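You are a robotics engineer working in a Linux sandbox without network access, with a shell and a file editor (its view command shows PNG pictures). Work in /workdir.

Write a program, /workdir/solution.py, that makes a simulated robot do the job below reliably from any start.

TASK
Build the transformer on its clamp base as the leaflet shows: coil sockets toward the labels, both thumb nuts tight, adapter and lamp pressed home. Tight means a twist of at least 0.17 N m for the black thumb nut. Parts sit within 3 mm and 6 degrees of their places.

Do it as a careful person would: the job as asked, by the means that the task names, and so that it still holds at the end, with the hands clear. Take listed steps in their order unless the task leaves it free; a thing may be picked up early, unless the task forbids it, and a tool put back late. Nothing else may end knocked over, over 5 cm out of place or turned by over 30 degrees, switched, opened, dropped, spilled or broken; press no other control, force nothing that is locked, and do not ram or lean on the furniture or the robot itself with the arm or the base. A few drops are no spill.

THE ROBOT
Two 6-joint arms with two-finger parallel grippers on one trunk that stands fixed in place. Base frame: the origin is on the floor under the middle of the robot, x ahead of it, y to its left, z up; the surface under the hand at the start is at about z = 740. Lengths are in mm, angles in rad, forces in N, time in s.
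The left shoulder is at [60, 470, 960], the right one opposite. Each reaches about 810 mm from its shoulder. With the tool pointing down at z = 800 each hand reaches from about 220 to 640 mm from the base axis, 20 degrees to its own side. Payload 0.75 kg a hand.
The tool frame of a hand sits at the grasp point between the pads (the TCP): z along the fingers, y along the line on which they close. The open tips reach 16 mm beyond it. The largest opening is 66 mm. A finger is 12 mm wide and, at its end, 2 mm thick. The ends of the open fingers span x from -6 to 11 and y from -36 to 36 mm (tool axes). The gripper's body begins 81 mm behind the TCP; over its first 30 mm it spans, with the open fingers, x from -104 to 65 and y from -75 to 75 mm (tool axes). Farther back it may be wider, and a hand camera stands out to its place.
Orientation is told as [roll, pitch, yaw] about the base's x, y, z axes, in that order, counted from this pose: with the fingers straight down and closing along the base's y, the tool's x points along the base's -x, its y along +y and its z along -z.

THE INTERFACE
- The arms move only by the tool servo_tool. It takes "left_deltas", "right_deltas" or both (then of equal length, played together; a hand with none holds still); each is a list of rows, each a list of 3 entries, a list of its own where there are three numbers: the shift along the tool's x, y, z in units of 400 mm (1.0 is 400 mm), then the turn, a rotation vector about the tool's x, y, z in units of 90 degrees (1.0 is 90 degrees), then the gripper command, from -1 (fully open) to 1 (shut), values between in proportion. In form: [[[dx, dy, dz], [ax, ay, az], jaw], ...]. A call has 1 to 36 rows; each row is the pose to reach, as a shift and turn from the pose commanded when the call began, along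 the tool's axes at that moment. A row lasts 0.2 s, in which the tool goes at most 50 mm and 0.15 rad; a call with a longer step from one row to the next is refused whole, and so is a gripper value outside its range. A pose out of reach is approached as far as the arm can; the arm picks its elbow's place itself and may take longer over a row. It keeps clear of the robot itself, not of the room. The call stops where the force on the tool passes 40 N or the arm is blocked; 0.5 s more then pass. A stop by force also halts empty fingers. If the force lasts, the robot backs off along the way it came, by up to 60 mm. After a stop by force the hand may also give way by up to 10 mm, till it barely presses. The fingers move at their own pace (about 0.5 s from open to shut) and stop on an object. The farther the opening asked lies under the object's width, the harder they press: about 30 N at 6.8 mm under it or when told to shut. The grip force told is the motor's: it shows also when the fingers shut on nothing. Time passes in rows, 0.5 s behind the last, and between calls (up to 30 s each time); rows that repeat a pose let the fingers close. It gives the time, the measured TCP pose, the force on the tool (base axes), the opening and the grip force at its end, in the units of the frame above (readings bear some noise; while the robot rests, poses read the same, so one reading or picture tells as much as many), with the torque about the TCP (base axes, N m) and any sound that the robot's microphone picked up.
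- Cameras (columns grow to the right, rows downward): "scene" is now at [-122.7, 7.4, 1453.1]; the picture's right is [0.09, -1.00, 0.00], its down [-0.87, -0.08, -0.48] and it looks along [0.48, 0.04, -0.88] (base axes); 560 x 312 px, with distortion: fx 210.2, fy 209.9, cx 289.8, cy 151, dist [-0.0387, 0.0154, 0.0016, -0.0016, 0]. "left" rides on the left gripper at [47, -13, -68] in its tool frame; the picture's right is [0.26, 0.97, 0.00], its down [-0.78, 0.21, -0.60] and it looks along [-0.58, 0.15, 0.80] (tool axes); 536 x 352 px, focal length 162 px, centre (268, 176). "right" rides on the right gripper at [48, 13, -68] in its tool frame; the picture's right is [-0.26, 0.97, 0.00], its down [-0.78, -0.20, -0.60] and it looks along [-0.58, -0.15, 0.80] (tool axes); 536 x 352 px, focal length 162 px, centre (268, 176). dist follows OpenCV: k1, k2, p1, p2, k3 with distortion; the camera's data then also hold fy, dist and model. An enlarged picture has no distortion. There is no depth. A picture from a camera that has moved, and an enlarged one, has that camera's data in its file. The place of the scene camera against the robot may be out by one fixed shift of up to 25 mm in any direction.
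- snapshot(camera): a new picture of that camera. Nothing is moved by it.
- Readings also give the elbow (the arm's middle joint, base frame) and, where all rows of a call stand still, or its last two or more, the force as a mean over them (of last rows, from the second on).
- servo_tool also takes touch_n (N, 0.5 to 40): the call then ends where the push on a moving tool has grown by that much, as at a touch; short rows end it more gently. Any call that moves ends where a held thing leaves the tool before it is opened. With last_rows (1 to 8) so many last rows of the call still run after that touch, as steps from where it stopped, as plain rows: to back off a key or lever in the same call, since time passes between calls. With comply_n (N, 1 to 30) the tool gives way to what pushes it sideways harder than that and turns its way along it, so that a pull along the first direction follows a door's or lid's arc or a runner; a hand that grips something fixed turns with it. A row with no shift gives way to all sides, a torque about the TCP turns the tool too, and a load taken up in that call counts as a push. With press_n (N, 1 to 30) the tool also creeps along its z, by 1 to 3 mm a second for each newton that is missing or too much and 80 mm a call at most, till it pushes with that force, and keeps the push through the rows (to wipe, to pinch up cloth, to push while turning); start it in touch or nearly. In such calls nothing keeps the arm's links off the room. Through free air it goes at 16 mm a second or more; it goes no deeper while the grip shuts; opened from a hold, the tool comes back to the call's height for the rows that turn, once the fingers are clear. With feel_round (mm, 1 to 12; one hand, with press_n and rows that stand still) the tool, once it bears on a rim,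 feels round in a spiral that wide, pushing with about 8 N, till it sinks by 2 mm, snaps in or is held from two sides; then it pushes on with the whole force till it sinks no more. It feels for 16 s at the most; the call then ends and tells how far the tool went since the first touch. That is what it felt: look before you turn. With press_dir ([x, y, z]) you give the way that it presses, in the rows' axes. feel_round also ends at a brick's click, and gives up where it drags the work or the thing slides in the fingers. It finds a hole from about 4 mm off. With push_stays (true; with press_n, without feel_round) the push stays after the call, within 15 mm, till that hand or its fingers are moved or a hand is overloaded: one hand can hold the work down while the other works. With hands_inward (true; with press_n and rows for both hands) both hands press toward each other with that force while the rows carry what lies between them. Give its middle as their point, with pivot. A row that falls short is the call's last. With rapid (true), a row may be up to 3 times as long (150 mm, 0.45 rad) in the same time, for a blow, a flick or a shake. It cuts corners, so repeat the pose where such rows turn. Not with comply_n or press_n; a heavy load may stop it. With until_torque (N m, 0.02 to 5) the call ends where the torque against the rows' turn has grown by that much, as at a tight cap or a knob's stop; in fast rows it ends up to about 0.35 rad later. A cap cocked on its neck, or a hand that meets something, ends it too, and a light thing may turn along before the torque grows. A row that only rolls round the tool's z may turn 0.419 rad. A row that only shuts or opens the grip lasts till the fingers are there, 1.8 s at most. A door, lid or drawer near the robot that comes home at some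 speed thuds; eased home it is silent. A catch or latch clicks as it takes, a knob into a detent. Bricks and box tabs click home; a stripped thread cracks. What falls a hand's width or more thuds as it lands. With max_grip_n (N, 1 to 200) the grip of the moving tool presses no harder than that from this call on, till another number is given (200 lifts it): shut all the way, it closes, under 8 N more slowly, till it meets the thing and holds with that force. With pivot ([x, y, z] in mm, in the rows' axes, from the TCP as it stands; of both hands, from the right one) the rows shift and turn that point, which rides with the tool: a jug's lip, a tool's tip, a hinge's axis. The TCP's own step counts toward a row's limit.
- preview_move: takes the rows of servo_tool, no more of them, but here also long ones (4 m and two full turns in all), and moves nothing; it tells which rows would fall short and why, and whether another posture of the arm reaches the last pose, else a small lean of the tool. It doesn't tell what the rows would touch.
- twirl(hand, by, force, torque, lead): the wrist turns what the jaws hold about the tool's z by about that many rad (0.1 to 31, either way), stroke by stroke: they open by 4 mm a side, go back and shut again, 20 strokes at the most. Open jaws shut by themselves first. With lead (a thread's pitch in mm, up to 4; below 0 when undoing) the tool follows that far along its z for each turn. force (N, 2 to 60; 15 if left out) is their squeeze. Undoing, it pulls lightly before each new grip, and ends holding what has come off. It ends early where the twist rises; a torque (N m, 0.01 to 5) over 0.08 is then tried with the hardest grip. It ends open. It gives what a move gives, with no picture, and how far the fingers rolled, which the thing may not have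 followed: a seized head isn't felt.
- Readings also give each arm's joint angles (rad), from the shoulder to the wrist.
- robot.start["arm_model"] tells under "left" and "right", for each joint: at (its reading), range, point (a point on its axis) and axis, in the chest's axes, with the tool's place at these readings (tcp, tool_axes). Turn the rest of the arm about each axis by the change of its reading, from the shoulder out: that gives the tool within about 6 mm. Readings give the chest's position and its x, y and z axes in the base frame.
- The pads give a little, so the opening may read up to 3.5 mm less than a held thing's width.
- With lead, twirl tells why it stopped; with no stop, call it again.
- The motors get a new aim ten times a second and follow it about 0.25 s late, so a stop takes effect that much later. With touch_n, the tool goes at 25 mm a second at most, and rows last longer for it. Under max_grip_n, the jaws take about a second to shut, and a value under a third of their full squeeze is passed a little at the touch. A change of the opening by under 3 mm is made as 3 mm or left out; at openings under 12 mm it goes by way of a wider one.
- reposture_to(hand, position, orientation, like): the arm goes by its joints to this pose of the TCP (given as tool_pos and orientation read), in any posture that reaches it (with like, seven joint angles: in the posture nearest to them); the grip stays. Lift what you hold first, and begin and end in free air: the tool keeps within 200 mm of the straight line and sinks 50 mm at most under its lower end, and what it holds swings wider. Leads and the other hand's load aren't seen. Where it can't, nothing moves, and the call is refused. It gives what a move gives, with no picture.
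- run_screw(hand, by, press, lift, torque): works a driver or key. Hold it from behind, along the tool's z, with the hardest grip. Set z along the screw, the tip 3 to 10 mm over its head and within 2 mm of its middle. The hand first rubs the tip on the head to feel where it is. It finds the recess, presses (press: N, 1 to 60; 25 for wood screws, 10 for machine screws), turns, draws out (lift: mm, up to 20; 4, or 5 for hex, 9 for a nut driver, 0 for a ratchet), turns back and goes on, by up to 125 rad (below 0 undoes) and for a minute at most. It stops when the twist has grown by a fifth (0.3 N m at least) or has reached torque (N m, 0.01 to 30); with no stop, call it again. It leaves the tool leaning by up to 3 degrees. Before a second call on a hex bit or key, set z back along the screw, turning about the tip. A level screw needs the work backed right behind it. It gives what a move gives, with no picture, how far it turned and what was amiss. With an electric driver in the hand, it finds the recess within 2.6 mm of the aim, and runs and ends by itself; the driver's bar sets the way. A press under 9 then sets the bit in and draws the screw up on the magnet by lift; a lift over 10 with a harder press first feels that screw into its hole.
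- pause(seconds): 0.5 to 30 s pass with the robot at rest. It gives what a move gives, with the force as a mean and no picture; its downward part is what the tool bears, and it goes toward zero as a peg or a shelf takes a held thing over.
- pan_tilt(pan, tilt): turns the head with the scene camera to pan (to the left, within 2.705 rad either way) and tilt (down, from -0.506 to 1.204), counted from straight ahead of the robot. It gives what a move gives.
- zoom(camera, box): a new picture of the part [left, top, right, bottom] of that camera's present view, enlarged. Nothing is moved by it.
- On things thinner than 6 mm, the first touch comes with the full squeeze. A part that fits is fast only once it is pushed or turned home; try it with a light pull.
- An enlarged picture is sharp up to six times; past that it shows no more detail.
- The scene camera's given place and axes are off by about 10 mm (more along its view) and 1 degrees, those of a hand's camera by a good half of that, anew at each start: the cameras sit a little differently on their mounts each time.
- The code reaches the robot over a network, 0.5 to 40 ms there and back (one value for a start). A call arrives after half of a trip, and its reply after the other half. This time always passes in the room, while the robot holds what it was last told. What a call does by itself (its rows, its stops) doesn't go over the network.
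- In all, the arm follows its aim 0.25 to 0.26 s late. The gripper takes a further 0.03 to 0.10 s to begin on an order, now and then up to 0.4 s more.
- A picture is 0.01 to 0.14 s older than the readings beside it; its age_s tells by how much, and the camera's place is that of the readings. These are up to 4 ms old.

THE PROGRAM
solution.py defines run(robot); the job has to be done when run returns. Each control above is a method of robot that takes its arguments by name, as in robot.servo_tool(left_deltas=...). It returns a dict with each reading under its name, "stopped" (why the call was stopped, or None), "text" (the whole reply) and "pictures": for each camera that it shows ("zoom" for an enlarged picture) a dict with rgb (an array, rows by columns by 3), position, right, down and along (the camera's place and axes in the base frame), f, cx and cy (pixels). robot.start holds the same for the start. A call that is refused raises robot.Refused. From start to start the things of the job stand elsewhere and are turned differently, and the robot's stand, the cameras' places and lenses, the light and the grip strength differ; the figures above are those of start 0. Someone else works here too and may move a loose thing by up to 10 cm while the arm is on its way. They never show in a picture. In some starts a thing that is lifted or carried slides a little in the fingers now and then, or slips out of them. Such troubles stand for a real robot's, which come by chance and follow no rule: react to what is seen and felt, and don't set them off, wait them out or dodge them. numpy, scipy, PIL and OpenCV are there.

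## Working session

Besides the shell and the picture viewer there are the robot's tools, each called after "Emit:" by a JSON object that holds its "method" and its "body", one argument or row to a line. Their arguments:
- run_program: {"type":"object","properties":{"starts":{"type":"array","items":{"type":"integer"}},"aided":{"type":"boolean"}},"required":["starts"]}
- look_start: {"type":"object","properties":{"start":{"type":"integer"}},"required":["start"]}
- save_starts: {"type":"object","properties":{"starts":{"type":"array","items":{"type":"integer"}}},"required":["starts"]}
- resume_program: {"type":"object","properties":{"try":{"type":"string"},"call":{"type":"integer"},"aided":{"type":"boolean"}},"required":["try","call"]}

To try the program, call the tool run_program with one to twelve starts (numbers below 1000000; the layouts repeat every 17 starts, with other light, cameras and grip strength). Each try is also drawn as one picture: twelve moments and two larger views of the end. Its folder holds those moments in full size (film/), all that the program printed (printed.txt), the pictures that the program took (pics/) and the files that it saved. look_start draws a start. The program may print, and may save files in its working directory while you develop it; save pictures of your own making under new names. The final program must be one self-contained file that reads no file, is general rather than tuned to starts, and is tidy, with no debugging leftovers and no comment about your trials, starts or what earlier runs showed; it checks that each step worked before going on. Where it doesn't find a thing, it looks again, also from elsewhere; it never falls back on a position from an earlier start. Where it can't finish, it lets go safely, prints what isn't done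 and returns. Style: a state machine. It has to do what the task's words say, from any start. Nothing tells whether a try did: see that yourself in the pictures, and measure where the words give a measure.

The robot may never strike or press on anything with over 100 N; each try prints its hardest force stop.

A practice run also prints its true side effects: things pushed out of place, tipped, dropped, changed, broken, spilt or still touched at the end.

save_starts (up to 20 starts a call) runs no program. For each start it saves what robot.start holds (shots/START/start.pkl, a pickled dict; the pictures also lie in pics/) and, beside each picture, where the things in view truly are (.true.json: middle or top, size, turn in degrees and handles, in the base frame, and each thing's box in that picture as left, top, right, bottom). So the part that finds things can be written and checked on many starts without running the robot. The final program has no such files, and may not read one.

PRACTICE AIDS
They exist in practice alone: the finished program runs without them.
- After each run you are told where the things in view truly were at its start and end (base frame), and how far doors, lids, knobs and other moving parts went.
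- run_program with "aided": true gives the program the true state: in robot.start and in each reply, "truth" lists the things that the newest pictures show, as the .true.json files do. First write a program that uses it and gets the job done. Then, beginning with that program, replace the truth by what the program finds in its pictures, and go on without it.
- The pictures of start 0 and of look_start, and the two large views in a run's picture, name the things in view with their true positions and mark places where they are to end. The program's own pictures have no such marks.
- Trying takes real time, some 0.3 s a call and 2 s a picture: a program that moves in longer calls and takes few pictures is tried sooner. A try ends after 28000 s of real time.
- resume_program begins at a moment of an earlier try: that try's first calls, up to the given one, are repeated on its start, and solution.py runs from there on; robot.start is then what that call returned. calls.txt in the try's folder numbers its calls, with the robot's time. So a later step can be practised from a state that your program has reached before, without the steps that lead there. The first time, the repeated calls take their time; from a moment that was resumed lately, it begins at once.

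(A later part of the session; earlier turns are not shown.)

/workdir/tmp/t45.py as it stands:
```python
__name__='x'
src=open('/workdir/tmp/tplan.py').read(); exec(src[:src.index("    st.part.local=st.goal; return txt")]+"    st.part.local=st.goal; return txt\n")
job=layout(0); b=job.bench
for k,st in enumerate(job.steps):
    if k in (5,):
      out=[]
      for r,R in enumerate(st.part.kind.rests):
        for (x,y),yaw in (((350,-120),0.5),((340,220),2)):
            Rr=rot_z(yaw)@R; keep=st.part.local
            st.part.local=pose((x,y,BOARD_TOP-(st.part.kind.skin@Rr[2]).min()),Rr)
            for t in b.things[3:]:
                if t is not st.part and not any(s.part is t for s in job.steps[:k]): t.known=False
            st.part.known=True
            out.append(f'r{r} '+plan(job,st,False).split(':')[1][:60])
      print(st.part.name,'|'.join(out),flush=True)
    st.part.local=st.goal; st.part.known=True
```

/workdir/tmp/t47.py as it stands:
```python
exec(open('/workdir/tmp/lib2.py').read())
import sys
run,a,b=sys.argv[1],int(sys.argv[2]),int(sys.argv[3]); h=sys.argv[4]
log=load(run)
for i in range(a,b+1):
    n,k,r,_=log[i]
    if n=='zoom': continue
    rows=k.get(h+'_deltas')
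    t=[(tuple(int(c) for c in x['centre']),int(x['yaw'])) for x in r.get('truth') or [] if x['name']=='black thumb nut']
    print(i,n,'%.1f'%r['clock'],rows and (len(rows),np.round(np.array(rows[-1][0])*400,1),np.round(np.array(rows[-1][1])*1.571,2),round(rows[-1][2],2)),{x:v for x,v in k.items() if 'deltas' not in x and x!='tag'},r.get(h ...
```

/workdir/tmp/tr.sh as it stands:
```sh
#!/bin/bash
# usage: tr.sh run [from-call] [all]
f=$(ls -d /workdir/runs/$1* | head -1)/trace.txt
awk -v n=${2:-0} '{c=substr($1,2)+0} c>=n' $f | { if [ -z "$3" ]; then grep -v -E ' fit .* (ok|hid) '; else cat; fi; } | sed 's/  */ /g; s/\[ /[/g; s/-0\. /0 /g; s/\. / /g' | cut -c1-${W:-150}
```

```bash
cd /workdir && ls runs/038_start56/fits/*.jpg | xargs -n1 basename | awk -F_ '$1>=225 && $1<=620' | tr '\n' ' '; cat src/c_vision.py
```

```text
0226_left.jpg 0229_left.jpg 0230_left.jpg 0232_left.jpg 0234_left.jpg 0237_left.jpg 0250_scene.jpg 0261_left.jpg 0263_left.jpg 0266_left.jpg 0272_left.jpg 0275_left.jpg 0284_left.jpg 0287_left.jpg 0288_left.jpg 0290_left.jpg 0292_left.jpg 0305_scene.jpg 0316_left.jpg 0318_left.jpg 0321_left.jpg 0327_left.jpg 0330_left.jpg 0339_left.jpg 0342_left.jpg 0343_left.jpg 0345_left.jpg 0347_left.jpg 0361_scene.jpg 0453_scene.jpg 0473_left.jpg 0475_left.jpg 0478_left.jpg 0481_left.jpg 0482_left.jpg 0484_left.jpg 0486_left.jpg 0489_left.jpg 0491_left.jpg 0492_left.jpg 0497_left.jpg 0501_right.jpg 0505_left.jpg 0509_right.jpg 0512_right.jpg 0513_right.jpg 0515_right.jpg 0517_right.jpg 0531_scene.jpg 0583_right.jpg 0585_right.jpg 0588_right.jpg 0594_right.jpg 0597_right.jpg 0600_right.jpg 0601_right.jpg 0603_right.jpg 0605_right.jpg 0617_scene.jpg 

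# ---------------------------------------------------------------------------
# Pictures, and fitting a shape's edges to one
# ---------------------------------------------------------------------------

MAT_RGB = np.array([71.0, 112.0, 86.0])
PAINTS = {
    "red": lambda r, g, b: ramp(r / g, 1.7, 2.3) * ramp(r, 25, 45),
    "blue": lambda r, g, b: ramp(b / g, 1.3, 1.55) * ramp(b / r, 1.7, 2.2) * ramp(b, 25, 45),
    "navy": lambda r, g, b: ramp(b / r, 0.9, 1.2) * ramp(b / g, 0.9, 1.02) * ramp(g, 130, 100),
    "slate": lambda r, g, b: ramp(b / r, 1.15, 1.35) * ramp(g, 130, 100),
    "copper": lambda r, g, b: ramp(r / g, 1.3, 1.7) * ramp(g, 80, 55),
    "black": lambda r, g, b: ramp(g, 80, 55) * ramp(r / b, 1.9, 1.5) * ramp(g / r, 1.4, 1.2),
    "iron": lambda r, g, b: np.maximum(
        ramp(np.maximum(r, g), 68, 48) * ramp(r / g, 1.9, 1.5) * ramp(b / g, 1.4, 1.2),
        ramp(r / b, 1.9, 1.5) * ramp(g / r, 1.42, 1.15) * ramp(b / r, 1.25, 1.1) * ramp(g, 150, 120)),
    "white": lambda r, g, b: ramp(r / b, 1.75, 1.45) * ramp(g / r, 1.2, 1.08) * ramp(r, 70, 110),
    "ivory": lambda r, g, b: np.maximum(
        PAINTS["white"](r, g, b), 0.55 * ramp(r / b, 2.2, 1.9) * ramp(g / r, 1.2, 1.08) * ramp(r, 135, 115)),
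    "bulb": lambda r, g, b: np.maximum(
        ramp(r / b, 1.3, 1.5) * ramp(r / g, 1.27, 1.17) * ramp(g / r, 1.1, 1.0), ramp(r / b, 2.4, 2.8)),
    "wood": lambda r, g, b: (ramp(r / b, 1.55, 1.9) * ramp(r / g, 1.08, 1.2) * ramp(r / g, 1.9, 1.6)
                             * ramp(r, 45, 70)),
    "mat": lambda r, g, b: ramp(g / r, 1.2, 1.42) * ramp(g / b, 1.05, 1.2) * ramp(g, 35, 55),
    "finger": lambda r, g, b: ramp(np.maximum(np.maximum(r, g), b), 85, 60),
    "steel": lambda r, g, b: np.full_like(r, 0.6),
}


class View:
    """One picture, with colours scaled so that the mat looks like MAT_RGB."""

    def __init__(self, picture, gain=1.0):
        self.f, self.centre = picture["f"], np.array([picture["cx"], picture["cy"]]) - 0.5
        self.rgb = cv2.GaussianBlur((picture["rgb"] * gain).astype(np.float32), (0, 0), 0.7)
        self.size = np.array(self.rgb.shape[1::-1])
        axes = np.array([picture["right"], picture["down"], picture["along"]]).T
        self.told = pose(picture["position"], Rotation.from_matrix(axes).as_matrix())
        self._paints = {}

    def paint(self, name):
        if name not in self._paints:
            self._paints[name] = PAINTS[name](*cv2.split(self.rgb + 4)).astype(np.float32)
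        return self._paints[name]

    def project(self, points):
        return self.f * points[..., :2] / np.maximum(points[..., 2:], 1e-3) + self.centre

    def rays(self, pixels):
        xy = (np.asarray(pixels, float) - self.centre) / self.f
        return np.concatenate([xy, np.ones_like(xy[..., :1])], -1)

    def holds(self, pixels, border=0):
        return ((pixels >= border) & (pixels <= self.size - 1 - border)).all(-1)


def sample(image, pixels):
    pixels = np.ascontiguousarray(pixels, np.float32)
    return cv2.remap(image, pixels, None, cv2.INTER_LINEAR, borderMode=cv2.BORDER_REPLICATE)


class Outline:
    """The visible edge points of a shape at the pose T in the camera's frame.

    blockers lists (shape, pose in the camera's frame, margin) of what may hide them."""

    def __init__(self, view, shape, T, blockers=(), spacing=3.0):
        eye = inv(T)[:3, 3]
        sight = unit(eye - shape.point)
        front1, front2 = (shape.face1 * sight).sum(1), (shape.face2 * sight).sum(1)
        rim = front1 * front2 < 0
        crease = (front1 > 0.08) & (front2 > 0.08) & ~shape.smooth
        out = unit(np.cross(shape.tangent, sight))
        out *= np.where((out * shape.out).sum(1) < 0, -1, 1)[:, None]
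        bulge = np.where(rim[:, None], out, shape.out) - shape.face1 - shape.face2
        local = shape.point + shape.rounding[:, None] * bulge
        seen = apply(T, local)
        pixel = view.project(seen)
        index = np.flatnonzero((rim | crease) & (seen[:, 2] > 10) & view.holds(pixel, 3)
                               & (np.abs((shape.tangent * sight).sum(1)) < 0.97))
        run = unit(view.project(apply(T, local[index] + 0.1 * shape.tangent[index])) - pixel[index])
        cell = np.c_[pixel[index] / spacing, 4 * shape.out[index]].round()
        keep = np.sort(np.unique(cell, axis=0, return_index=True)[1])
        keep = keep[~shape.hides(eye, shape.point[index[keep]] + 0.1 * shape.out[index[keep]], -0.05)]
        self.unblocked = len(keep)
        for other, place, margin in blockers:
            back = inv(place)
            keep = keep[~other.hides(back[:3, 3], apply(back, seen[index[keep]]), margin)]
        self.index = index = index[keep]
        self.local, self.seen, self.pixel, self.run = local[index], seen[index], pixel[index], run[keep]
        self.rim, self.inside, self.outside = rim[index], shape.inside[index], shape.outside[index]
        facing = np.where(rim, np.maximum(front1, front2), np.minimum(front1, front2))[index]
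        self.inside = np.where((self.inside == "iron") & (facing < 0.4), "steel", self.inside)  # it then mirrors
        across = self.run[:, ::-1] * (1, -1)
        outward = view.project(apply(T, self.local + 0.1 * out[index])) - self.pixel
        self.across = across * np.where((across * outward).sum(1) < 0, -1, 1)[:, None]
        self.sharp = self.rim | (self.outside != "")
        self.slope = self.slope_along(view, T, self.across)

    def __len__(self):
        return len(self.index)

    def slope_along(self, view, T, way):
        """How far each point moves along way in the picture for a change of the pose."""
        depth = self.seen[:, 2:]
        g = np.c_[way, -(way * self.seen[:, :2] / depth).sum(1)] * view.f / depth @ T[:3, :3]
        return np.c_[g, np.cross(self.local, g)]

    def evidence(self, view, reach):
        """For each point and each offset across its edge, how well the picture shows that edge."""
        offsets = np.arange(-reach - 3, reach + 4)
        line = self.pixel[:, None] + offsets[:, None] * self.across[:, None]
        tone = sum(sample(view.rgb, line + k * self.run[:, None]) for k in (-1.5, 0, 1.5)) / 3
        step = np.linalg.norm(tone[:, 4:-2] - tone[:, 2:-4], axis=2)
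        contrast = step / np.sqrt(2 * (tone[:, 4:-2] + tone[:, 2:-4]).mean(2) + 32)
        colour = np.ones_like(step)
        for name in set(self.inside) - {"steel"}:
            mine = self.inside == name
            paint = sample(view.paint(name), line[mine])
            inner, outer = np.maximum(paint[:, :-6], paint[:, 1:-5]), paint[:, 6:]
            apart = np.where(self.sharp[mine, None], 1 - 0.5 * outer, 0.2 + 0.8 * outer)
            colour[mine] = (0.1 + 0.9 * inner) * apart
        for name in set(self.outside) - {""}:
            mine = self.outside == name
            paint = sample(view.paint(name), line[mine])
            colour[mine] *= 0.3 + 0.7 * np.maximum(paint[:, 6:], paint[:, 5:-1])
        colour[self.inside == "steel"] *= 0.6
        return step, ramp(contrast, 0.25, 1.2) * colour * view.holds(line[:, 3:-3], 1)


class Fit:
    """Fits the pose T of a shape in the camera's frame, given its covariance beforehand."""

    PIXEL_ERROR = 1.6

    def __init__(self, view, shape, T, covariance, blockers=(), seed=0):
        self.view, self.shape, self.blockers = view, shape, blockers
        self.expected, self.T = T, T
        self.covariance, self.firmness = covariance, np.linalg.inv(covariance)
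        self.count, self.support, self.visible, self.in_view = 0, 0.0, 0.0, 0
        self.information, self.pull = np.zeros((6, 6)), np.zeros(6)
        self._search(np.random.default_rng(seed))
        for reach, widths in ((9, (4, 3, 2)), (6, (2, 1.5, 1.1)), (4, (1.1, 0.9, 0.8))):
            if not self._refine(reach, widths):
                break

    @property
    def change(self):
        return change_between(self.expected, self.T)

    @property
    def in_plain_view(self):
        return self.in_view > 30 and self.visible > 0.2

    def _search(self, random):
        """Coarse to fine random search for the pose that puts the edges on likely pixels."""
        scatter = self.covariance * 1.5
        for _ in range(4):
            edge = Outline(self.view, self.shape, self.T, self.blockers, spacing=7)
            if len(edge) < 8:
                return
            doubt = np.sqrt(np.percentile(np.einsum("ij,jk,ik->i", edge.slope, scatter, edge.slope), 75))
            if doubt < 1.5:
                return
            reach = int(min(3 * doubt + 4, 120))
            trust, way = np.where(edge.sharp, 1, 0.4), unit(edge.slope[:, :3])
            rarity = np.einsum("ij,jk,ik->i", way, np.linalg.inv(way.T * trust @ way / trust.sum() + 0.1 * LEVEL), way)
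            score = (edge.evidence(self.view, reach)[1] * (trust * rarity / rarity.mean())[:, None]).astype(np.float32)
            blur = max(1.0, doubt / 4)
            score = cv2.dilate(score, np.ones((1, 2 * int(blur / 1.5) + 1), np.uint8))
            score = cv2.GaussianBlur(score, (0, 1), blur, borderType=cv2.BORDER_REPLICATE)
            offset, mean = self.change, np.zeros(6)
            rows = np.arange(len(edge))
            for count in (2500, 600, 600):
                tries = mean + random.standard_normal((count, 6)) @ np.linalg.cholesky(scatter).T
                tries[0] = mean
                at = np.clip(tries @ edge.slope.T + reach + 0.5, 0, 2 * reach).astype(int)
                cost = np.einsum("ij,jk,ik->i", tries + offset, self.firmness, tries + offset)
                mean = tries[np.argmax(score[rows, at].mean(1) - 0.003 * cost)]
                scatter = scatter * 0.3
            scatter = scatter * 0.16 / 0.3 ** 3
            self.T = nudge(self.T, mean)

    def _refine(self, reach, widths):
        edge = Outline(self.view, self.shape, self.T, self.blockers)
        self.in_view, self.visible = len(edge), len(edge) / max(edge.unblocked, 1)
        if len(edge) < 8:
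            self.count, self.support = 0, 0.0
            return False
        step, score = edge.evidence(self.view, reach + 1)
        before, at, after = step[:, :-2], step[:, 1:-1], step[:, 2:]
        strength = (at >= before) * (at > after) * score[:, 1:-1]
        bend = np.minimum(before - 2 * at + after, -1e-6)
        place = np.arange(-reach, reach + 1) + np.clip(0.5 * (before - after) / bend, -0.5, 0.5)
        trust = np.where(edge.sharp, 1, 0.35) / self.PIXEL_ERROR ** 2
        offset, move = self.change, np.zeros(6)
        for width in np.repeat(widths, 2):
            likely = strength * np.exp(-0.5 * ((place - (edge.slope @ move)[:, None]) / width) ** 2)
            total = likely.sum(1)
            found = (likely * place).sum(1) / (total + 1e-9)
            weight = total / (total + 0.15)
            weighted = edge.slope.T * weight * trust / max(1, width)
            self.information = weighted @ edge.slope
            move = np.linalg.solve(self.information + self.firmness, weighted @ found - self.firmness @ offset)
        self.T = nudge(self.T, move)
        self.pull = (self.information + self.firmness) @ self.change
        self.edge, self.weight = edge, weight  #dev
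        self.count = float(weight.sum())
        self.support = self._weakest_share(unit(edge.slope[:, :3]), trust / trust.max(), weight)
        return True

    @staticmethod
    def _weakest_share(way, trust, found):
        """The share of edges found, among those that tell about a shift in the worst direction."""
        slack = (5 + 0.02 * trust.sum()) * LEVEL
        achieved = way.T * trust * found @ way + np.average(found, weights=trust) * slack
        return float(np.linalg.eigvals(np.linalg.solve(way.T * trust @ way + slack, achieved)).real.min())
```

```bash
cd /workdir && rm -f tmp/a.png; cd runs/038_start56/fits; python /workdir/tools.py /workdir/tmp/a.png 3 0.6 0261_left.jpg 0272_left.jpg 0288_left.jpg 0473_left.jpg 0497_left.jpg 0513_right.jpg 0517_right.jpg 0594_right.jpg 0531_scene.jpg
```

```text
(no output)
```

View /workdir/tmp/a.png

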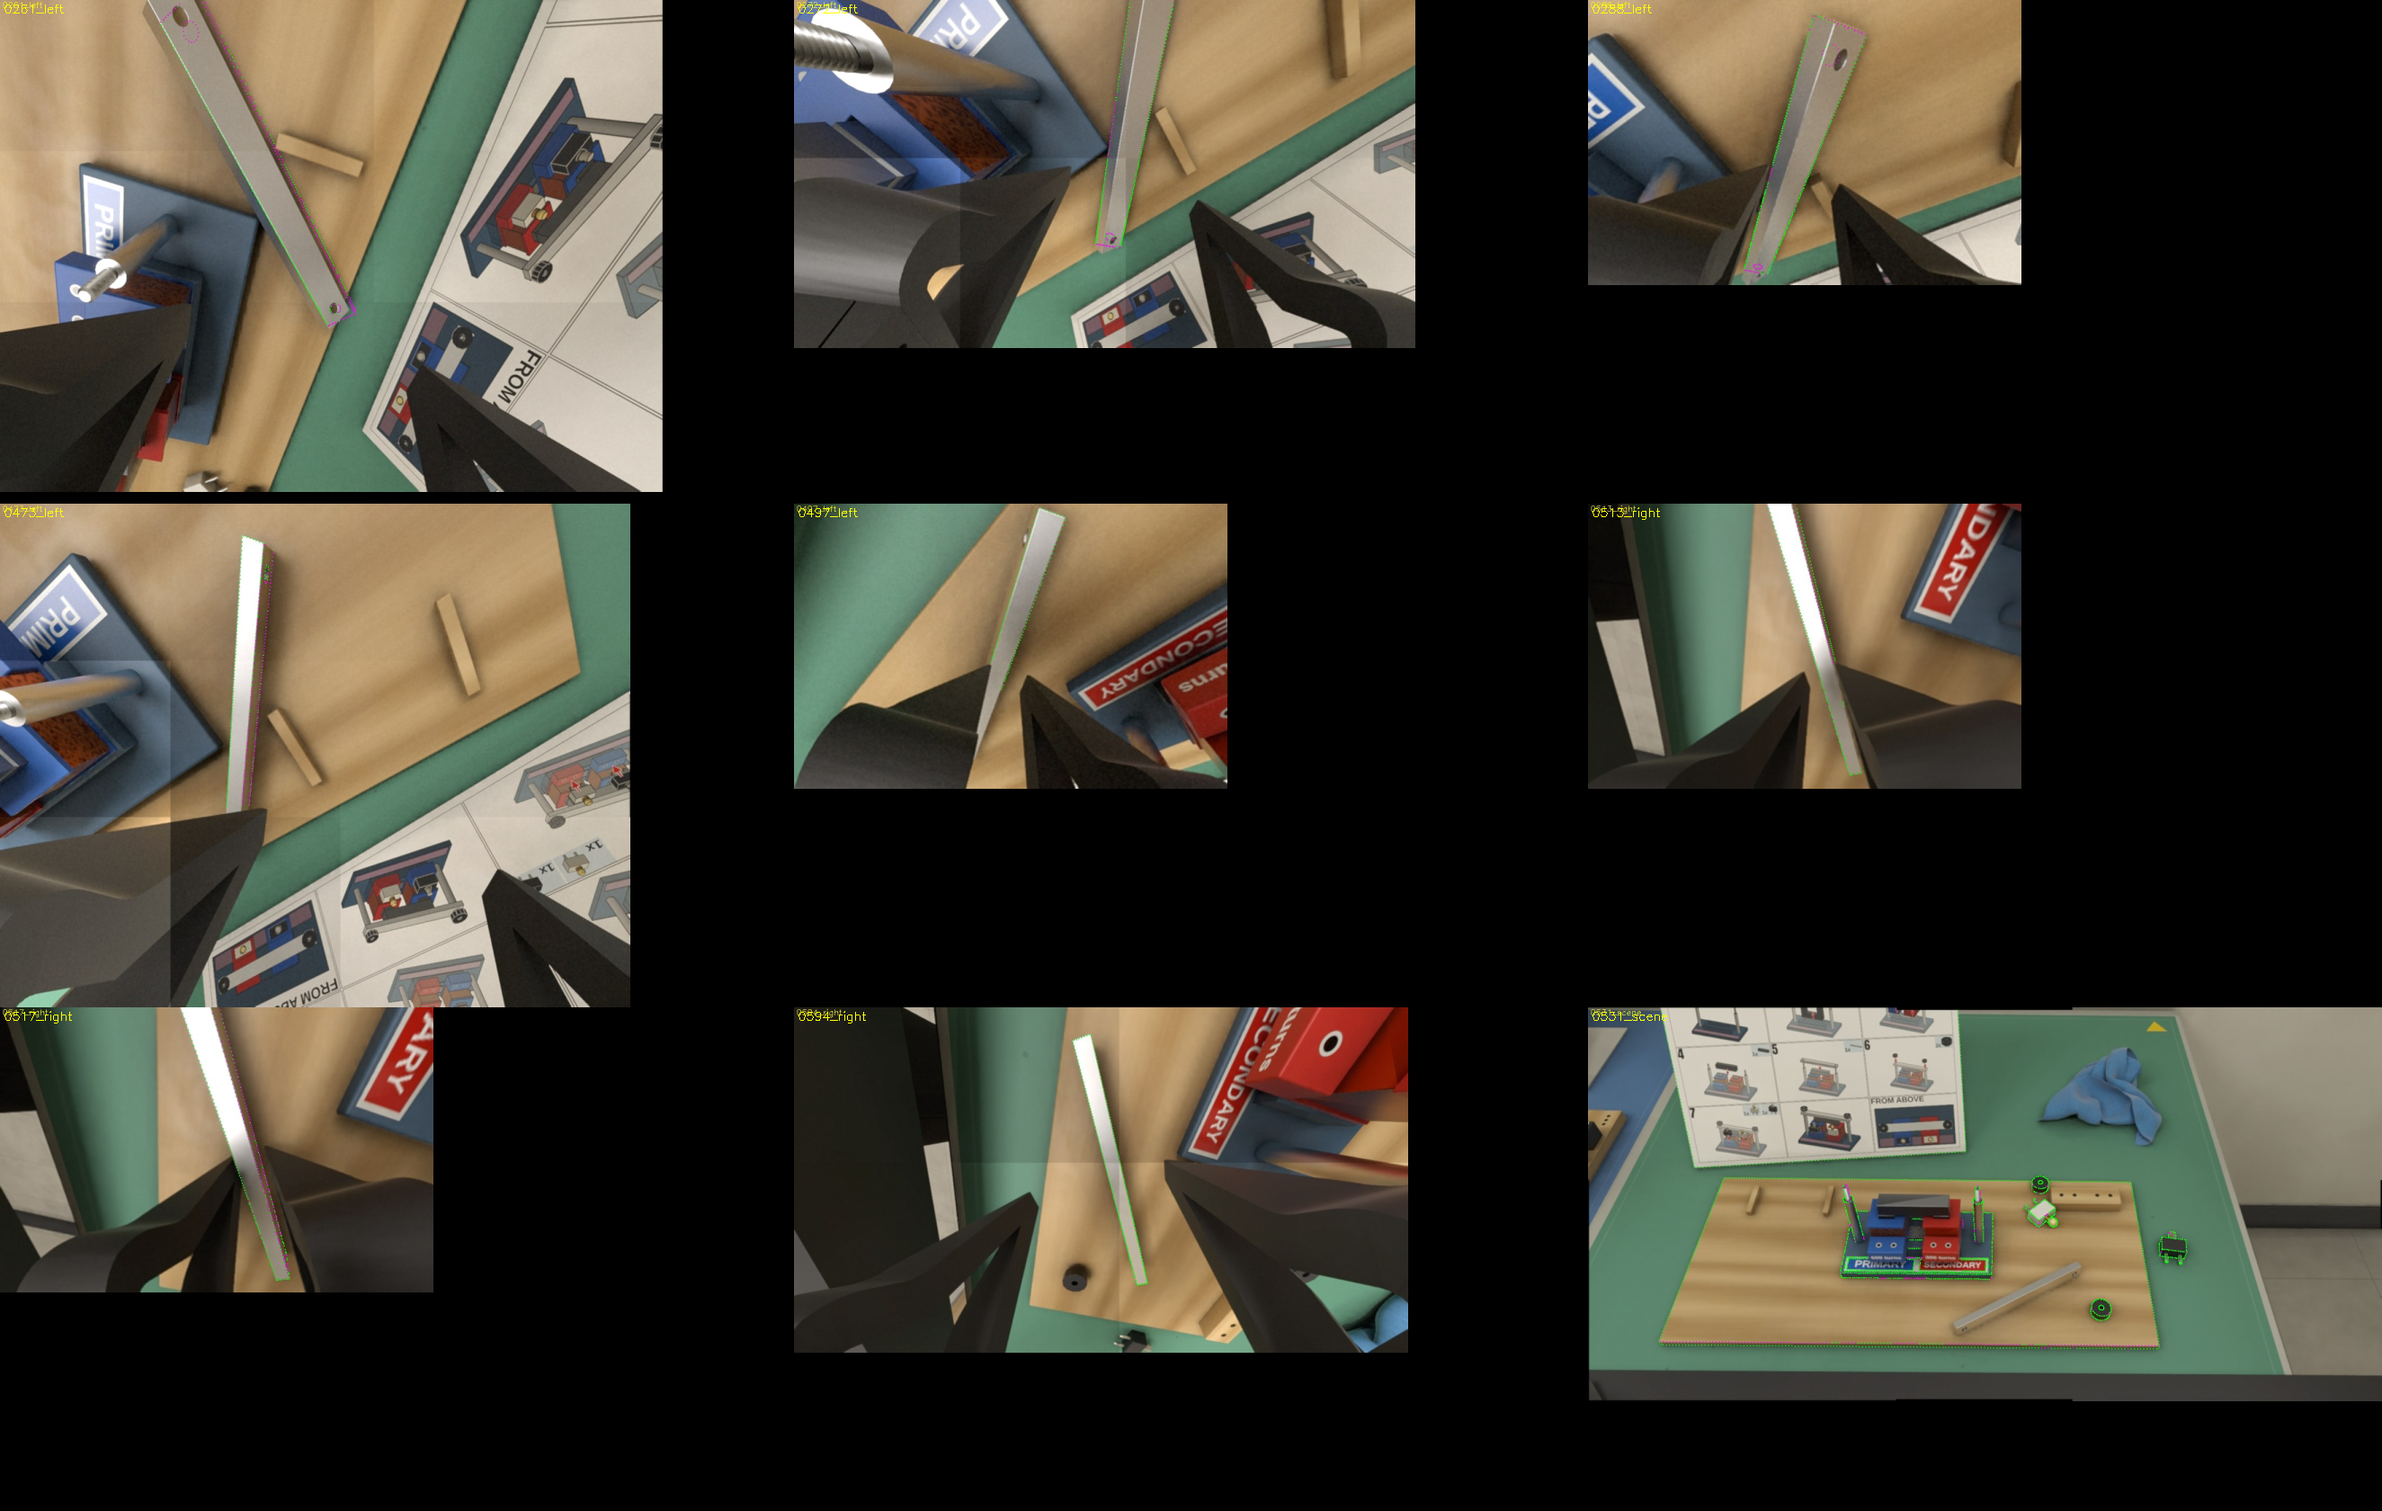

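```bash
cd /workdir && W=150 tmp/tr.sh 038_start56 473 all | grep -v 'fit s \|locate' | awk '{c=substr($1,2)+0} (c<=520)||(c>=594&&c<=607)' | cut -c1-130; python tmp/t47.py 038_start56 514 519 right | cut -c1-260
```

```text
[473 409s] fit l bar ok n274 s0.53 v0.70 m1 [0 -0.2 -0.9 0.2 -0.2 0 ]
[473 409s] == check (847)
[475 413s] fit l base ok n640 s0.73 v0.62 m1 [-1.2 0.4 0.6 0 -0.1 0 ]
[475 413s] fit l red coil ok n281 s0.67 v0.75 m1 [0 -0.2 -0.2 0.2 -0.1 -0.1]
[475 413s] fit l blue coil ok n296 s0.82 v0.87 m0 [-0.2 -0.1 0.2 0 0 0 ]
[475 413s] fit l core ok n21 s0.48 v0.07 m0 [-0.1 0 -0.1 0 0.1 0 ]
[475 413s] fit l yoke ok n148 s0.74 v0.86 m1 [0.6 -0.1 -0.7 -0.6 -1.1 -0.5]
[475 413s] check yoke 0.74 [0.4 0.3 -0.4 1.1 -0.5 -0.8] T[-116 55 -98.] y45 t90
[475 413s] == choose (853)
[475 413s] bar left at [451.7 232.7 760 41.3 101.2 101.3] grasp [34.5 10.4 0 89.8 -7.3 -7.3] rest False
[475 413s] == approach (855)
[478 421s] fit l bar ok n275 s0.52 v1.00 m1 [2 -0.2 -0.2 0.2 -0.2 -0.1]
[478 421s] == grasp (864)
[481 424s] fit l fingers ok n116 s0.75 v1.00 m4 [-0.1 -0.3 0 0.2 0.1 0.2]
[482 424s] fit l bar JUMP n96 s0.80 v0.56 m332 [2 2.8 -7 3 -5.8 -0.3]
[482 424s] off [-3 0 -18.5 -0.1 0 -0.1]
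[484 425s] fit l bar ok n142 s0.52 v0.48 m4 [0.3 0.5 -0.7 -0.7 0.1 -0.1]
[484 425s] off [-3.8 -0.8 -16.4 -0.3 0.3 0 ]
[486 427s] fit l bar ok n146 s0.57 v0.47 m2 [-0.7 0.4 0 -0.2 0.4 0 ]
[486 427s] off [-0.3 -0.3 -0.4 -0.3 0.1 0.2]
[487 428s] width 9.4 10.0 32.1
[489 430s] fit l bar ok n95 s0.41 v0.38 m2 [0.4 -0.8 2.2 -2.5 -1.1 -0.4]
[489 430s] in hand [0.5 -0.1 0.2 -1 2.7 -0.2]
[489 430s] == carry (882)
[489 430s] == set_down (882)
[491 437s] fit l bar ok n108 s0.52 v0.36 m0 [0 0.1 0.4 -0.4 0.1 0 ]
[492 437s] fit l board ok n34 s0.74 v0.30 m1 [1.4 0.1 -0.1 0 -0.1 0 ]
[492 437s] fit l base ok n205 s0.66 v0.53 m5 [-0.3 0.9 2.3 0 -0.1 0 ]
[497 443s] fit l bar JUMP n86 s0.77 v0.52 m50 [0.7 2.3 -2.3 1.7 -7 0.9]
[497 443s] == choose (909)
[497 443s] bar right at [310.6 -21.8 760 52.4 90.7 90.7] grasp [-4.7 8.9 0 89.8 7.2 7.2] rest False
[497 443s] == approach (912)
[501 456s] fit r bar JUMP n157 s0.74 v1.00 m37 [-0.4 -1 -3.9 -1.5 1.9 1.1]
[501 456s] == choose (930)
[501 456s] bar left at [311.2 -22.3 760 52.7 90.4 90.3] grasp [0.4 10.4 0 89 -15.7 -15.7] rest False
[501 456s] == approach (932)
[505 469s] fit l bar JUMP n145 s0.79 v1.00 m236 [2.9 0.2 -5.4 3 -6.1 1.6]
[505 469s] == choose (948)
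[505 469s] bar right at [311.1 -22.4 760 52.7 90.3 90.4] grasp [-4.7 8.9 0 89.8 7.2 7.2] rest False
[505 469s] == approach (951)
[509 484s] fit r bar ok n224 s0.55 v1.00 m2 [-1.7 2.5 -1.1 0.1 0.1 1.6]
[509 484s] == grasp (971)
[512 486s] fit r fingers ok n152 s0.71 v1.00 m5 [0.2 0.3 -0.2 0.1 0.1 -0.1]
[513 486s] fit r bar ok n172 s0.65 v0.76 m0 [0.5 0.1 -0.3 0 -0.1 0 ]
[513 486s] off [3.4 -0.7 -18.7 0.2 0.4 0.3]
[515 488s] fit r bar ok n201 s0.55 v0.86 m2 [0.7 0.6 0.4 0.1 -0.2 -0.1]
[515 488s] off [2.5 -1.6 -15.3 0.6 -0.1 0.1]
[517 489s] fit r bar ok n260 s0.53 v1.00 m2 [-1 -0.1 -0.3 -0.1 -0.1 0 ]
[517 489s] off [1 1.4 -0.8 -0.3 0.4 0 ]
[518 491s] width 9.4 10.0 31.3
[519 493s] SETBACK bar the right arm was stopped: stopped in row 6 (right hand): the held thing left the tool; the commanded pose 
[519 493s] == recover (989)
[594 541s] fit r bar ok n195 s0.79 v1.00 m1 [0 0 -0.2 -0.2 -0.1 0 ]
[594 541s] == choose (1087)
[594 541s] bar right at [311.4 -17.9 760 52.3 90.8 90.7] grasp [-4.7 8.9 0 89.8 7.2 7.2] rest False
[594 541s] == approach (1090)
[597 548s] fit r bar JUMP n157 s0.75 v1.00 m37 [-0.1 -2.4 -2.9 -1.7 2 0.1]
[597 548s] == grasp (1099)
[600 550s] fit r fingers ok n156 s0.73 v1.00 m5 [0.1 0 -0.6 0.1 0.1 -0.1]
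[601 550s] fit r bar ok n152 s0.77 v0.92 m26 [-0.5 -5 -4.2 -2.7 3 0.2]
[601 550s] off [6.3 1 -22 -2.8 0.6 -0.2]
[603 552s] fit r bar ok n158 s0.70 v1.00 m25 [-1.9 -3.2 -1.1 -1.5 1.5 -0.4]
[603 552s] off [3.8 -1.1 -17.9 -2.6 0.3 -0.6]
[605 553s] fit r bar JUMP n149 s0.69 v0.93 m160 [-2.5 -5.3 0.3 -2.9 4 -1.1]
[605 553s] off [5.8 2.8 -7.6 -6.1 0.7 -2.1]
[606 554s] SETBACK bar the hand does not get to it
[606 554s] == recover (1114)
[607 556s] == search (1118)
514 servo_tool 487.9 (4, array([-4.4,  0.9, 18.5]), array([-0.  , -0.01, -0.  ]), 0.52) {} [309.8, -23.0, 786.5] 15.5 0.1 [-2.9, -6.0, 3.5] None [((505, -51, 756), 75), ((296, -121, 756), 90)]
516 servo_tool 489.3 (4, array([-2.4,  1.3, 15.1]), array([-0.01,  0.  ,  0.  ]), 0.52) {} [311.9, -19.9, 772.7] 15.5 0.0 [1.7, 2.6, 3.5] None [((505, -51, 756), 75), ((296, -121, 756), 90)]
518 servo_tool 490.7 (3, array([  4.3,   5.9, -12.1]), array([-0.03,  0.01, -0.  ]), 1.0) {'max_grip_n': 200} [312.0, -20.2, 772.8] 9.4 31.3 [-3.7, -6.0, -0.4] None [((505, -51, 756), 75), ((296, -121, 756), 90)]
519 servo_tool 492.8 (6, array([ 11.5,   5.1, -48. ]), array([-0.02,  0.01, -0.  ]), 1.0) {} [311.4, -20.3, 809.5] 0.0 24.8 [-2.7, -4.9, -0.2] stopped in row 6 (right hand): the held thing left the tool; the commanded pose is now the measured one [((505, -51, 
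```

```bash
cd /workdir && cat tmp/tplan.py; sed -i 's/if k in (5,):/if k in (0,1,3,4,5,7):/' tmp/t45.py; timeout 560 python tmp/t45.py
```

```text
exec(open('/workdir/tmp/lib2.py').read())
NAMES={'horseshoe core':CORE,'iron yoke':YOKE,'clamp bar':BAR,'blue coil':BLUE_COIL,'red coil':RED_COIL,'black thumb nut':NUT,'coax adapter':ADAPTER,'white lamp module':LAMP,'clamp base':BASE,'transformer kit board':BOARD,'transformer leaflet':LEAFLET}
def layout(s):
    st=pickle.load(open(f'/workdir/shots/{s}/start.pkl','rb')); rb=type('R',(),dict(start=st)); job=Job(rb); b=job.bench
    found=pickle.load(open(f'/workdir/tmp/found{s}.pkl','rb'))
    for n,T in found:
        th=next(t for t in b.things if t.kind is NAMES[n] and not t.known); th.known=True; th.local=T
    G=Ground([b.board])
    for t in b.things[3:]:
        if t.known and not (t.kind is ADAPTER and t.local[2,2]>.9):
            T=G.settle(t.kind,t.local)[0]
            if abs(T[2,3]-t.local[2,3])<4: t.local=T
    if not os.environ.get('FOUND'):
      tt=json.load(open(f'/workdir/shots/{s}/pics/000_scene.true.json'))['things']
      for t in tt:
        if t['name'] in('coax adapter','white lamp module','clamp bar'):
            th=next(x for x in b.things if x.kind is NAMES[t['name']]); R=rot_z(t['yaw']*DEG)@(rot_x(90*DEG) if t['tilt']>45 else LEVEL)
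            if norm(th.middle-t['centre'])>4: th.local=pose(t['centre']-R@th.shape.middle,R); th.local=G.settle(th.kind,th.local)[0] if t['tilt']>45 else th.local
    for a in b.arms: a.joints.read=a.posture_for(pose((300,SHOULDERS[a.side][1],1080),TOOL_DOWN))
    return job
def plan(job,st,paths=True):
    b=job.bench; txt=st.part.name.split()[-1][:4]+':'
    if not st.part.known: return txt+'UNKNOWN'
    for k in range(4):
        sp=Space(b.others(st.part)); tr=plan_transfer(sp,b.arms,st) or plan_removal(sp,b.arms,st.part)
        if tr is None: txt+='FAIL'; break
        arm=tr.arm; A=st.part.place@tr.grasp
        if tr.to_seat:
            goals=np.array([st.goal@pose(rotation=tw)@tr.grasp for tw in st.part.kind.twins]); c=posture_costs(sp,arm,goals,st.part.kind.weight,tr.width+RELEASE_PLAY,st.depth+14)+st.awkwardness(goals); Z=goals[c.argmin()]; h=st.depth+16
        else:
            if tr.rest is None:
                txt+='[skew %.0f w%.0f/%.0f]'%(np.arccos(min(1,tr.axis@tr.grasp[:3,1]))/DEG,tr.width,tr.span); now=st.part.place[:3,:3]
                places=resting_places(sp,st.part.kind,[nearest_twin(st.part.kind,R,now) for R in st.part.kind.rests]); c=posture_costs(sp,arm,np.array(places)@tr.grasp,st.part.kind.weight,tr.span+RELEASE_PLAY,30,lenient=True)
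                if np.isinf(c.min()): txt+='NOREST'+str(pq(A))+str(pq(st.part.place)); break
                tr.rest=places[(c-np.array(places)[:,2,:3]@now[2]).argmin()]
            Z=tr.rest@tr.grasp; h=20
        f=lambda T:'%d%s'%(np.arccos(min(1,-T[2,2]))/DEG,'!%.1f/%.2f'%(burden(arm.posture_for(T),st.part.kind.weight),arm.posture_for(T)[1]) if burden(arm.posture_for(T),st.part.kind.weight)>14.6 else '')
        txt+=arm.side[0].upper()+f(A)+'>'+f(Z)
        if paths:
            st.part.parent,st.part.local=arm.tool,inv(tr.grasp); arm.load=st.part; q=arm.posture_for(A); arm.joints.read=q; arm.reply=dict(arm.reply,**{arm.side+'_gripper_width':tr.width})
            skin=apply(st.part.place,st.part.kind.skin); least=max(35,(sp.grown(skin,3)-skin[:,2]).max()+10)
            arm.joints.read=arm.within_strength(q,raised(arm,q,least))
            try:
                t0=time.time(); way=plan_path(sp,arm,arm.posture_for(shifted(Z,h*UP))); txt+='(fold %.0fs)'%(time.time()-t0) if any(w[4]==2.15 for w in way) else ''
                if os.environ.get('V'): print(np.array([q,arm.joints.read]+way), [burden(w,arm.weight).round(1) for w in way])
            except Setback as e: txt+='(NOPATH)'
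            arm.load=None; st.part.parent=None
        txt+=' '; st.part.local=Z@inv(tr.grasp)
        if tr.to_seat: break
    st.part.local=st.goal; return txt
if __name__=='__main__':
  n=int(sys.argv[1])
  for s in map(int,sys.argv[2:]):
    job=layout(s); t0=time.time(); out=[]
    for k in range(n):
        job.pick_step(); out.append(plan(job,job.step)); job.step.done=True; job.step.part.known=True; job.step.part.hang_on(job.step.holder)
    print(s,round(time.time()-t0),'s',' '.join(out),flush=True)
core r0 L37!16.4/0.85>37 |r0 L22>22 |r1 R45>45 L22>22 |r1 L37>52 |r2 R37>52 L22>22 |r2 L52>37 L22>22 |r3 R22>67 R45>45 L22>22 |r3 L30>59 L45>45 L22>22 
blue coil r0 R7>7 L0>0 |r0 L0>0 |r1 R30>59 L29>59 |r1 L45>44 L29>59 |r2 R7>7 L37>52 |r2 L45>44 |r3 R45>45 L7>7 |r3 L29>60 L0>0 |r4 L29>59 |r4 L29>59 |r5 R45>45 L0>0 |r5 L45>45 L0>0 
yoke r0 R45>45 |r0 L0>0 |r1 R37>52 |r1 L44>44 
bar r0 R7>7 L7>7 |r0 L7>7 |r1 [skew 0 w10/10]R2>2 [skew 0 w10/10]R11>11 [skew 0 w10/10]R11|r1 [skew 0 w10/10]L4>4 [skew 0 w10/10]L11>11 [skew 0 w10/10]L11
thumb nut r0 L30>29 |r0 L0>0 |r1 R44>45 L52>37 |r1 L37>52 L52>37 |r2 R29>60 |r2 L52>37 
adapter r0 R7>7 L52>37 |r0 L52>37 |r1 R45>44 L44>44 |r1 L45>44 L44>44 
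```

```bash
cd /workdir && cat tmp/t44.py; cat src/g_eyes.py; sed -n 1,58p src/b_parts.py | grep -n -A22 'class Kind'; grep -n -A62 '^class Shape' src/a_geom.py; ls tmp/*.py | wc -l
```

```text
__name__='x'
exec(open('/workdir/tmp/treplay.py').read())
def say(*a): print(*a)
def resume(run,call):
    job=ck(run,call); rb=Replay(run); rb.i=call; b=job.bench
    for o in [b,b.head,*b.arms,*b.eyes.values()]: o.robot=rb
    return job
if len(sys.argv)>1:
  for a in sys.argv[1:]:
    run,call=a.split(':'); job=resume(run,int(call)); t0=time.time()
    try: print(job.search())
    except (StopIteration,Setback) as e: print(e)
    print(job.part.name,job.part.known,pq(job.part.place),round(time.time()-t0))


# ---------------------------------------------------------------------------
# Cameras
# ---------------------------------------------------------------------------

class Camera:
    MAX_ZOOM, MAX_PIXELS_PER_MM = 6.0, 4.5

    def __init__(self, robot, name, node):
        picture = robot.start["pictures"][name]
        self.robot, self.name, self.node, self.f = robot, name, node, picture["f"]
        self.size = np.array(picture["rgb"].shape[1::-1], float)
        self.matrix = np.array([(self.f, 0, picture["cx"]), (0, self.f, picture["cy"]), (0, 0, 1)], float)
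        self.distortion = np.array(picture.get("dist", np.zeros(5)), float)
        self.gain = np.ones(3)
        self.balance(picture["rgb"])

    def balance(self, rgb):
        """Sets the colour gains from the green mat in a picture."""
        colours = cv2.blur(rgb, (3, 3)).reshape(-1, 3)
        r, g, b = colours.T.astype(float)
        mat = (g > 1.15 * r) & (g > 1.15 * b) & (g > 45)
        if mat.sum() > 1000:
            self.gain = MAT_RGB / np.median(colours[mat], 0)

    def pixels(self, points):
        seen = apply(inv(self.node.place), points)
        seen[:, 2] = np.maximum(seen[:, 2], 0.3 * np.abs(seen[:, :2]).max(1))
        return cv2.projectPoints(seen, np.zeros(3), np.zeros(3), self.matrix, self.distortion)[0][:, 0]

    def enlarge(self, middle, zoom):
        half = self.size / zoom / 2
        middle = np.clip(middle, half, self.size - half)
        area = np.r_[middle - half, middle + half].clip(0, np.tile(self.size, 2))
        return self.robot.zoom(camera=self.name, box=area.tolist())["pictures"]["zoom"]

    def look_at(self, points, margin=6):
        """The most enlarged view that holds the points."""
        pixels = self.pixels(points).clip(0, self.size)
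        closest = self.MAX_PIXELS_PER_MM * norm(points.mean(0) - self.node.place[:3, 3]) / self.f
        zoom = np.clip(min(*self.size / (np.ptp(pixels, axis=0) + 2 * margin), closest), 1, self.MAX_ZOOM)
        return View(self.enlarge((pixels.min(0) + pixels.max(0)) / 2, zoom), self.gain)

    def panorama(self, points, f):
        """One view of the points with focal length f, put together from several pictures."""
        pixels, zoom = self.pixels(points).clip(0, self.size), min(f / self.f, self.MAX_ZOOM)
        tile = self.size / zoom
        low, high = pixels.min(0) + tile / 2, pixels.max(0) - tile / 2
        counts = np.ceil(np.maximum(high - low, 0) / (0.92 * tile)).astype(int) + 1
        tiles = [self.enlarge(middle, zoom) for middle in itertools.product(*map(np.linspace, low, high, counts))]
        corners = np.array([((0, 0), self.size) - np.array([t["cx"], t["cy"]]) for t in tiles])
        corners *= f / np.array([t["f"] for t in tiles])[:, None, None]
        centre = -corners.min((0, 1))
        size = np.ceil(corners.max((0, 1)) + centre).astype(int)
        rgb = np.zeros((size[1], size[0], 3), np.uint8)
        for t in tiles:
            scale = f / t["f"]
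            shift = centre - 0.5 - scale * (np.array([t["cx"], t["cy"]]) - 0.5)
            cv2.warpAffine(t["rgb"], np.c_[scale * np.eye(2), shift], tuple(size), rgb,
                           cv2.INTER_LINEAR, cv2.BORDER_TRANSPARENT)
        return View(dict(tiles[0], rgb=rgb, f=f, cx=centre[0], cy=centre[1]), self.gain)
18:class Kind:
19-    """A sort of thing.
20-
21-    colours: paints by which it is found.  rests: turns in which it can lie on a table.
22-    twins: turns that leave it the same.  grips: (point, closing axis, width, cost).
23-    poor_grips: those that serve only to move it."""
24-
25-    def __init__(self, shape, colours, rests=(LEVEL,), twins=(LEVEL,), grips=(), poor_grips=(), weight=0.0,
26-                 balance=(0, 0, 0)):
27-        self.shape, self.colours, self.rests, self.twins = shape, colours, rests, twins
28-        self.grips, self.poor_grips, self.weight, self.balance = grips, poor_grips, weight, np.array(balance, float)
29-        _, first = np.unique((shape.point / 4).round(), axis=0, return_index=True)
30-        boxes = [s.corners for s in shape.solids if not s.smooth]
31-        self.skin = np.vstack([shape.point[first]] + boxes)
32-
33-
34-def make_board():
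35-    solids = [box((-310, 310), (-135, 135), (-9, 0), "wood", 0.5), box((185, 285), (74, 106), (0, 20))]
36-    solids += [box((x - 3.5, x + 3.5), (63, 111), (0, 10)) for x in (-250, -140)]
37-    return Kind(Shape(solids, step=4), ["wood"])
38-
39-
40-def make_leaflet():
160:class Shape:
161-    """Solids and marks. A mark is (outline or line, normal, paint inside, paint outside)."""
162-
163-    def __init__(self, solids, marks=(), step=1.5):
164-        self.solids, self.marks = solids, marks
165-        self.corners = np.vstack([s.corners for s in solids])
166-        self.middle = (self.corners.min(0) + self.corners.max(0)) / 2
167-        self.radius = np.linalg.norm(self.corners - self.middle, axis=1).max()
168-        rows = [row for solid in solids if solid.paint for row in self._solid_edges(solid, step)]
169-        for outline, normal, inside, outside in marks:
170-            normal = np.array(normal, float)
171-            for a, b in zip(outline if len(outline) > 2 else outline[:1], np.roll(outline, -1, 0)):
172-                out = np.cross(unit(b - a), normal)
173-                out *= np.copysign(1, out @ (a - outline.mean(0)))
174-                rows += [(p, unit(b - a), normal, normal, out, 0, False, inside, outside)
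175-                         for p in along(a, b, step)]
176-        if rows:
177-            (self.point, self.tangent, self.face1, self.face2, self.out, self.rounding,
178-             self.smooth, self.inside, self.outside) = map(np.array, zip(*rows))
179-
180-    def _solid_edges(self, solid, step):
181-        others = [s for s in self.solids if s is not solid]
182-        for a, b, n1, n2 in solid.edges():
183-            points, out = along(a, b, step), unit(n1 + n2)
184-            free = np.ones(len(points), bool)
185-            for side in (unit(n1 - n2), unit(n2 - n1), out):
186-                for other in others:
187-                    free &= other.gap(points + 0.2 * side + 0.05 * out) > 0
188-            smooth = solid.smooth and n1 @ n2 > 0.6
189-            for p in points[free]:
190-                yield p, unit(b - a), n1, n2, out, solid.rounding, smooth, solid.paint, ""
191-
192-    def gap(self, points):
193-        return np.min([s.gap(points) for s in self.solids], axis=0)
194-
195-    def hides(self, eye, points, margin):
196-        rays, hidden = unit(points - eye), np.zeros(len(points), bool)
197-        for solid in self.solids:
198-            to = solid.middle - eye
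199-            near = (to @ to - (rays @ to) ** 2 < (solid.radius + abs(margin) + 1) ** 2) & ~hidden
200-            if near.any():
201-                hidden[near] = solid.hides(eye, points[near], margin)
202-        return hidden
59
```

```bash
cd /workdir && cat tmp/lib.py tmp/treplay.py dev/log.py
```

```text
import sys,time,pickle,glob,json; sys.path.insert(0,'/workdir')
for f in sorted(glob.glob('/workdir/src/*.py')): exec(compile(open(f).read(),f,'exec'))
from tools import *
np.set_printoptions(precision=2,suppress=True,linewidth=200)
def load(run): return pickle.load(open(glob.glob(f'/workdir/runs/{run}*/log.pkl')[0],'rb'))
def told(r,h): return pose(np.array(r[h+'_tool_pos'])-SHOULDERS[h],Rotation.from_euler('xyz',r[h+'_orientation']).as_matrix()@TOOL_DOWN)
def qread(r,h):
    m=-1 if h=='left' else 1
    return np.delete(r[h+'_joint angles'],2)*(m,1,1,m,1,m)
exec(open('/workdir/tmp/lib2.py').read())
def say_fit(s,camera,view,node,f,m):
    if VERB: print('   fit',camera.name[0],getattr(node,'name','fingers'),f'n{f.count:.0f} s{f.support:.2f} m{m:.0f}',dq(f.change))
VERB=0
class Replay:
    class Refused(Exception): pass
    def __init__(s,run):
        s.run=run; s.log=load(run); s.i=0; d=rundir(run)
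        s.start=dict(s.log[0][2]); s.start['pictures']={c:dict(p,rgb=cv2.imread(sorted(glob.glob(f'{d}/pics/*_{c}.png'))[0])[...,::-1]) for c,p in s.start['pictures'].items()}
    def __getattr__(s,n):
        def f(**k):
            s.i+=1; name,kk,r,_=s.log[s.i]
            if name!=n: raise StopIteration(f'diverged at {s.i} {name} {n}')
            r=dict(r)
            if n=='zoom': r['pictures']={'zoom':picture(s.run,s.i)}
            if n=='snapshot': r['pictures']={c:dict(p,rgb=np.zeros((9,9,3),np.uint8)) for c,p in r['pictures'].items()}
            return r
        return f
if __name__=='__main__':
  for run in sys.argv[1:]:
    rb=Replay(run); job=Job(rb)
    try: job.start(); job.search()
    except StopIteration as e: print(e)
    b=job.bench; t=[t['centre'] for t in rb.log[0][2]['truth'] if t['name']=='clamp base'][0]
    print(run,'base error',(b.base.place[:2,3]-t[:2]).round(1),'sd',np.sqrt(np.diag(b.belief.link(None,b.base)[2]))[:2].round(1))
    for a in b.arms: print('  ',a.side,'root',dq(change_between(pose(SHOULDERS[a.side]),a.root.place)),'joints',(a.joints.offsets/DEG).round(1),'cam',dq(change_between(a.CAMERAS[a.side],a.camera.local)))


# ---- dev only ----
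import pickle, time, os, traceback, sys, glob
np.set_printoptions(precision=2, suppress=True, linewidth=200)
KIND_NAMES = {id(v): k for k, v in list(globals().items()) if isinstance(v, Kind)}
class Log:
    def __init__(s, robot):
        s.r = robot; s.start = robot.start; s.Refused = robot.Refused; s.log = [('start', {}, s.slim(robot.start), 0)]; s.tag = None
        s.truth = {}; s.clock = 0; s.take(robot.start); s.offset = 0; s.out = open('trace.txt', 'w'); s.t0 = time.time()
    def take(s, r):
        s.clock = r.get('clock', s.clock)
        if r.get('truth'):
            s.last_truth = r['truth']
            for n in {t['name'] for t in r['truth']}: s.truth[n] = [t for t in r['truth'] if t['name'] == n]
    def slim(s, r):
        r = dict(r); r['pictures'] = {c: {k: v for k, v in p.items() if k != 'rgb'} for c, p in r.get('pictures', {}).items()}; return r
    def __getattr__(s, n):
        if n in ('last_truth',): raise AttributeError(n)
        def f(**k):
            t = time.time(); r = getattr(s.r, n)(**k); s.log.append((n, dict(k, tag=s.tag), s.slim(r), time.time() - t)); s.take(r); return r
        return f
    @property
    def calls(s): return len(s.log) - 1 + s.offset
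    def save(s): pickle.dump(s.log, open('log.pkl', 'wb')); s.out.flush()
RB = None
def say(*a):
    print(f'[{RB.calls} {RB.clock:.0f}s]', *a, file=RB.out, flush=True)
def checkpoint(obj, name):
    class P(pickle.Pickler):
        def persistent_id(self, o):
            if o is RB: return 'robot'
            if isinstance(o, Kind): return 'g:' + KIND_NAMES[id(o)]
            if isinstance(o, type) and globals().get(o.__name__) is o: return 'g:' + o.__name__
            if isinstance(o, (View, Space)): return 'none'
    P(open(f'ck_{RB.calls:04d}_{name}.pkl', 'wb'), 2).dump(obj)
def restore(path):
    class U(pickle.Unpickler):
        def persistent_load(self, i): return RB if i == 'robot' else None if i == 'none' else globals()[i[2:]]
    RB.offset = int(os.path.basename(path).split('_')[1]); return U(open(path, 'rb')).load()
def pq(T): return np.r_[T[:3, 3], turn_of(T) / DEG].round(1)
def dq(c): return np.r_[c[:3], c[3:] / DEG].round(1)
def overlay(view, fits, name):
    im = np.clip(view.rgb, 0, 255).astype(np.uint8)[..., ::-1]
    k = 1.5 if im.shape[1] < 700 else 1
    im = cv2.resize(cv2.LUT(im, (255 * (np.arange(256) / 255) ** .8).astype(np.uint8)), None, fx=k, fy=k, interpolation=cv2.INTER_CUBIC)
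    for f in fits:
        if not hasattr(f, 'edge'): continue
        for p, w in zip(view.project(apply(f.T, f.edge.local)), f.weight):
            x, y = ((p + .5) * k - .5).round().astype(int)
            cv2.rectangle(im, (x, y), (x + 1, y + 1), (0, 255, 0) if w > .5 else (255, 0, 255), -1)
    cv2.putText(im, name, (4, 14), 0, 0.5, (0, 255, 255), 1)
    os.makedirs('fits', exist_ok=True); cv2.imwrite(f'fits/{name}.jpg', im, [cv2.IMWRITE_JPEG_QUALITY, 88])
def say_fit(s, camera, view, node, f, m):
    if not hasattr(view, 'fits'): view.fits = []; view.name = f'{RB.calls:04d}_{camera.name}'
    bl = [(next((KIND_NAMES[id(k)] for k in globals().values() if isinstance(k, Kind) and k.shape is sh), None) or ('HAND_BODY' if sh is HAND_BODY else 'LIMB' if sh is LIMB else 2 * float(sh.corners[0, 1] * -1 - .33)), T, m) for sh, T, m in f.blockers]
    if hasattr(node, 'kind') and view.size[0] < 700:
        os.makedirs('fits', exist_ok=True); pickle.dump(dict(call=RB.calls - RB.offset, cam=camera.name, gain=camera.gain, kind=KIND_NAMES[id(node.kind)], T=f.expected, cov=f.covariance, blockers=bl, found=f.T, support=f.support, held=isinstance(node.parent, Node) and not isinstance(node.parent, Thing)), open(f'fits/{view.name}_{len(view.fits)}.pkl', 'wb'))
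    view.fits.append(f); overlay(view, view.fits, view.name)
    c = f.change; R = node.place[:3, :3]
    ok = f.count >= 15 and f.support >= (0.3 if m < 30 else 0.5)
    say(f'   fit {camera.name[0]} {getattr(node, "name", "fingers")}', ('ok' if m < 30 else 'JUMP') if ok else 'NO' if f.in_plain_view else 'hid', f'n{f.count:.0f} s{f.support:.2f} v{f.visible:.2f} m{m:.0f}', dq(np.r_[R @ c[:3], R @ c[3:]]))
def begin(robot):
    global RB
    RB = Log(robot); return RB
```

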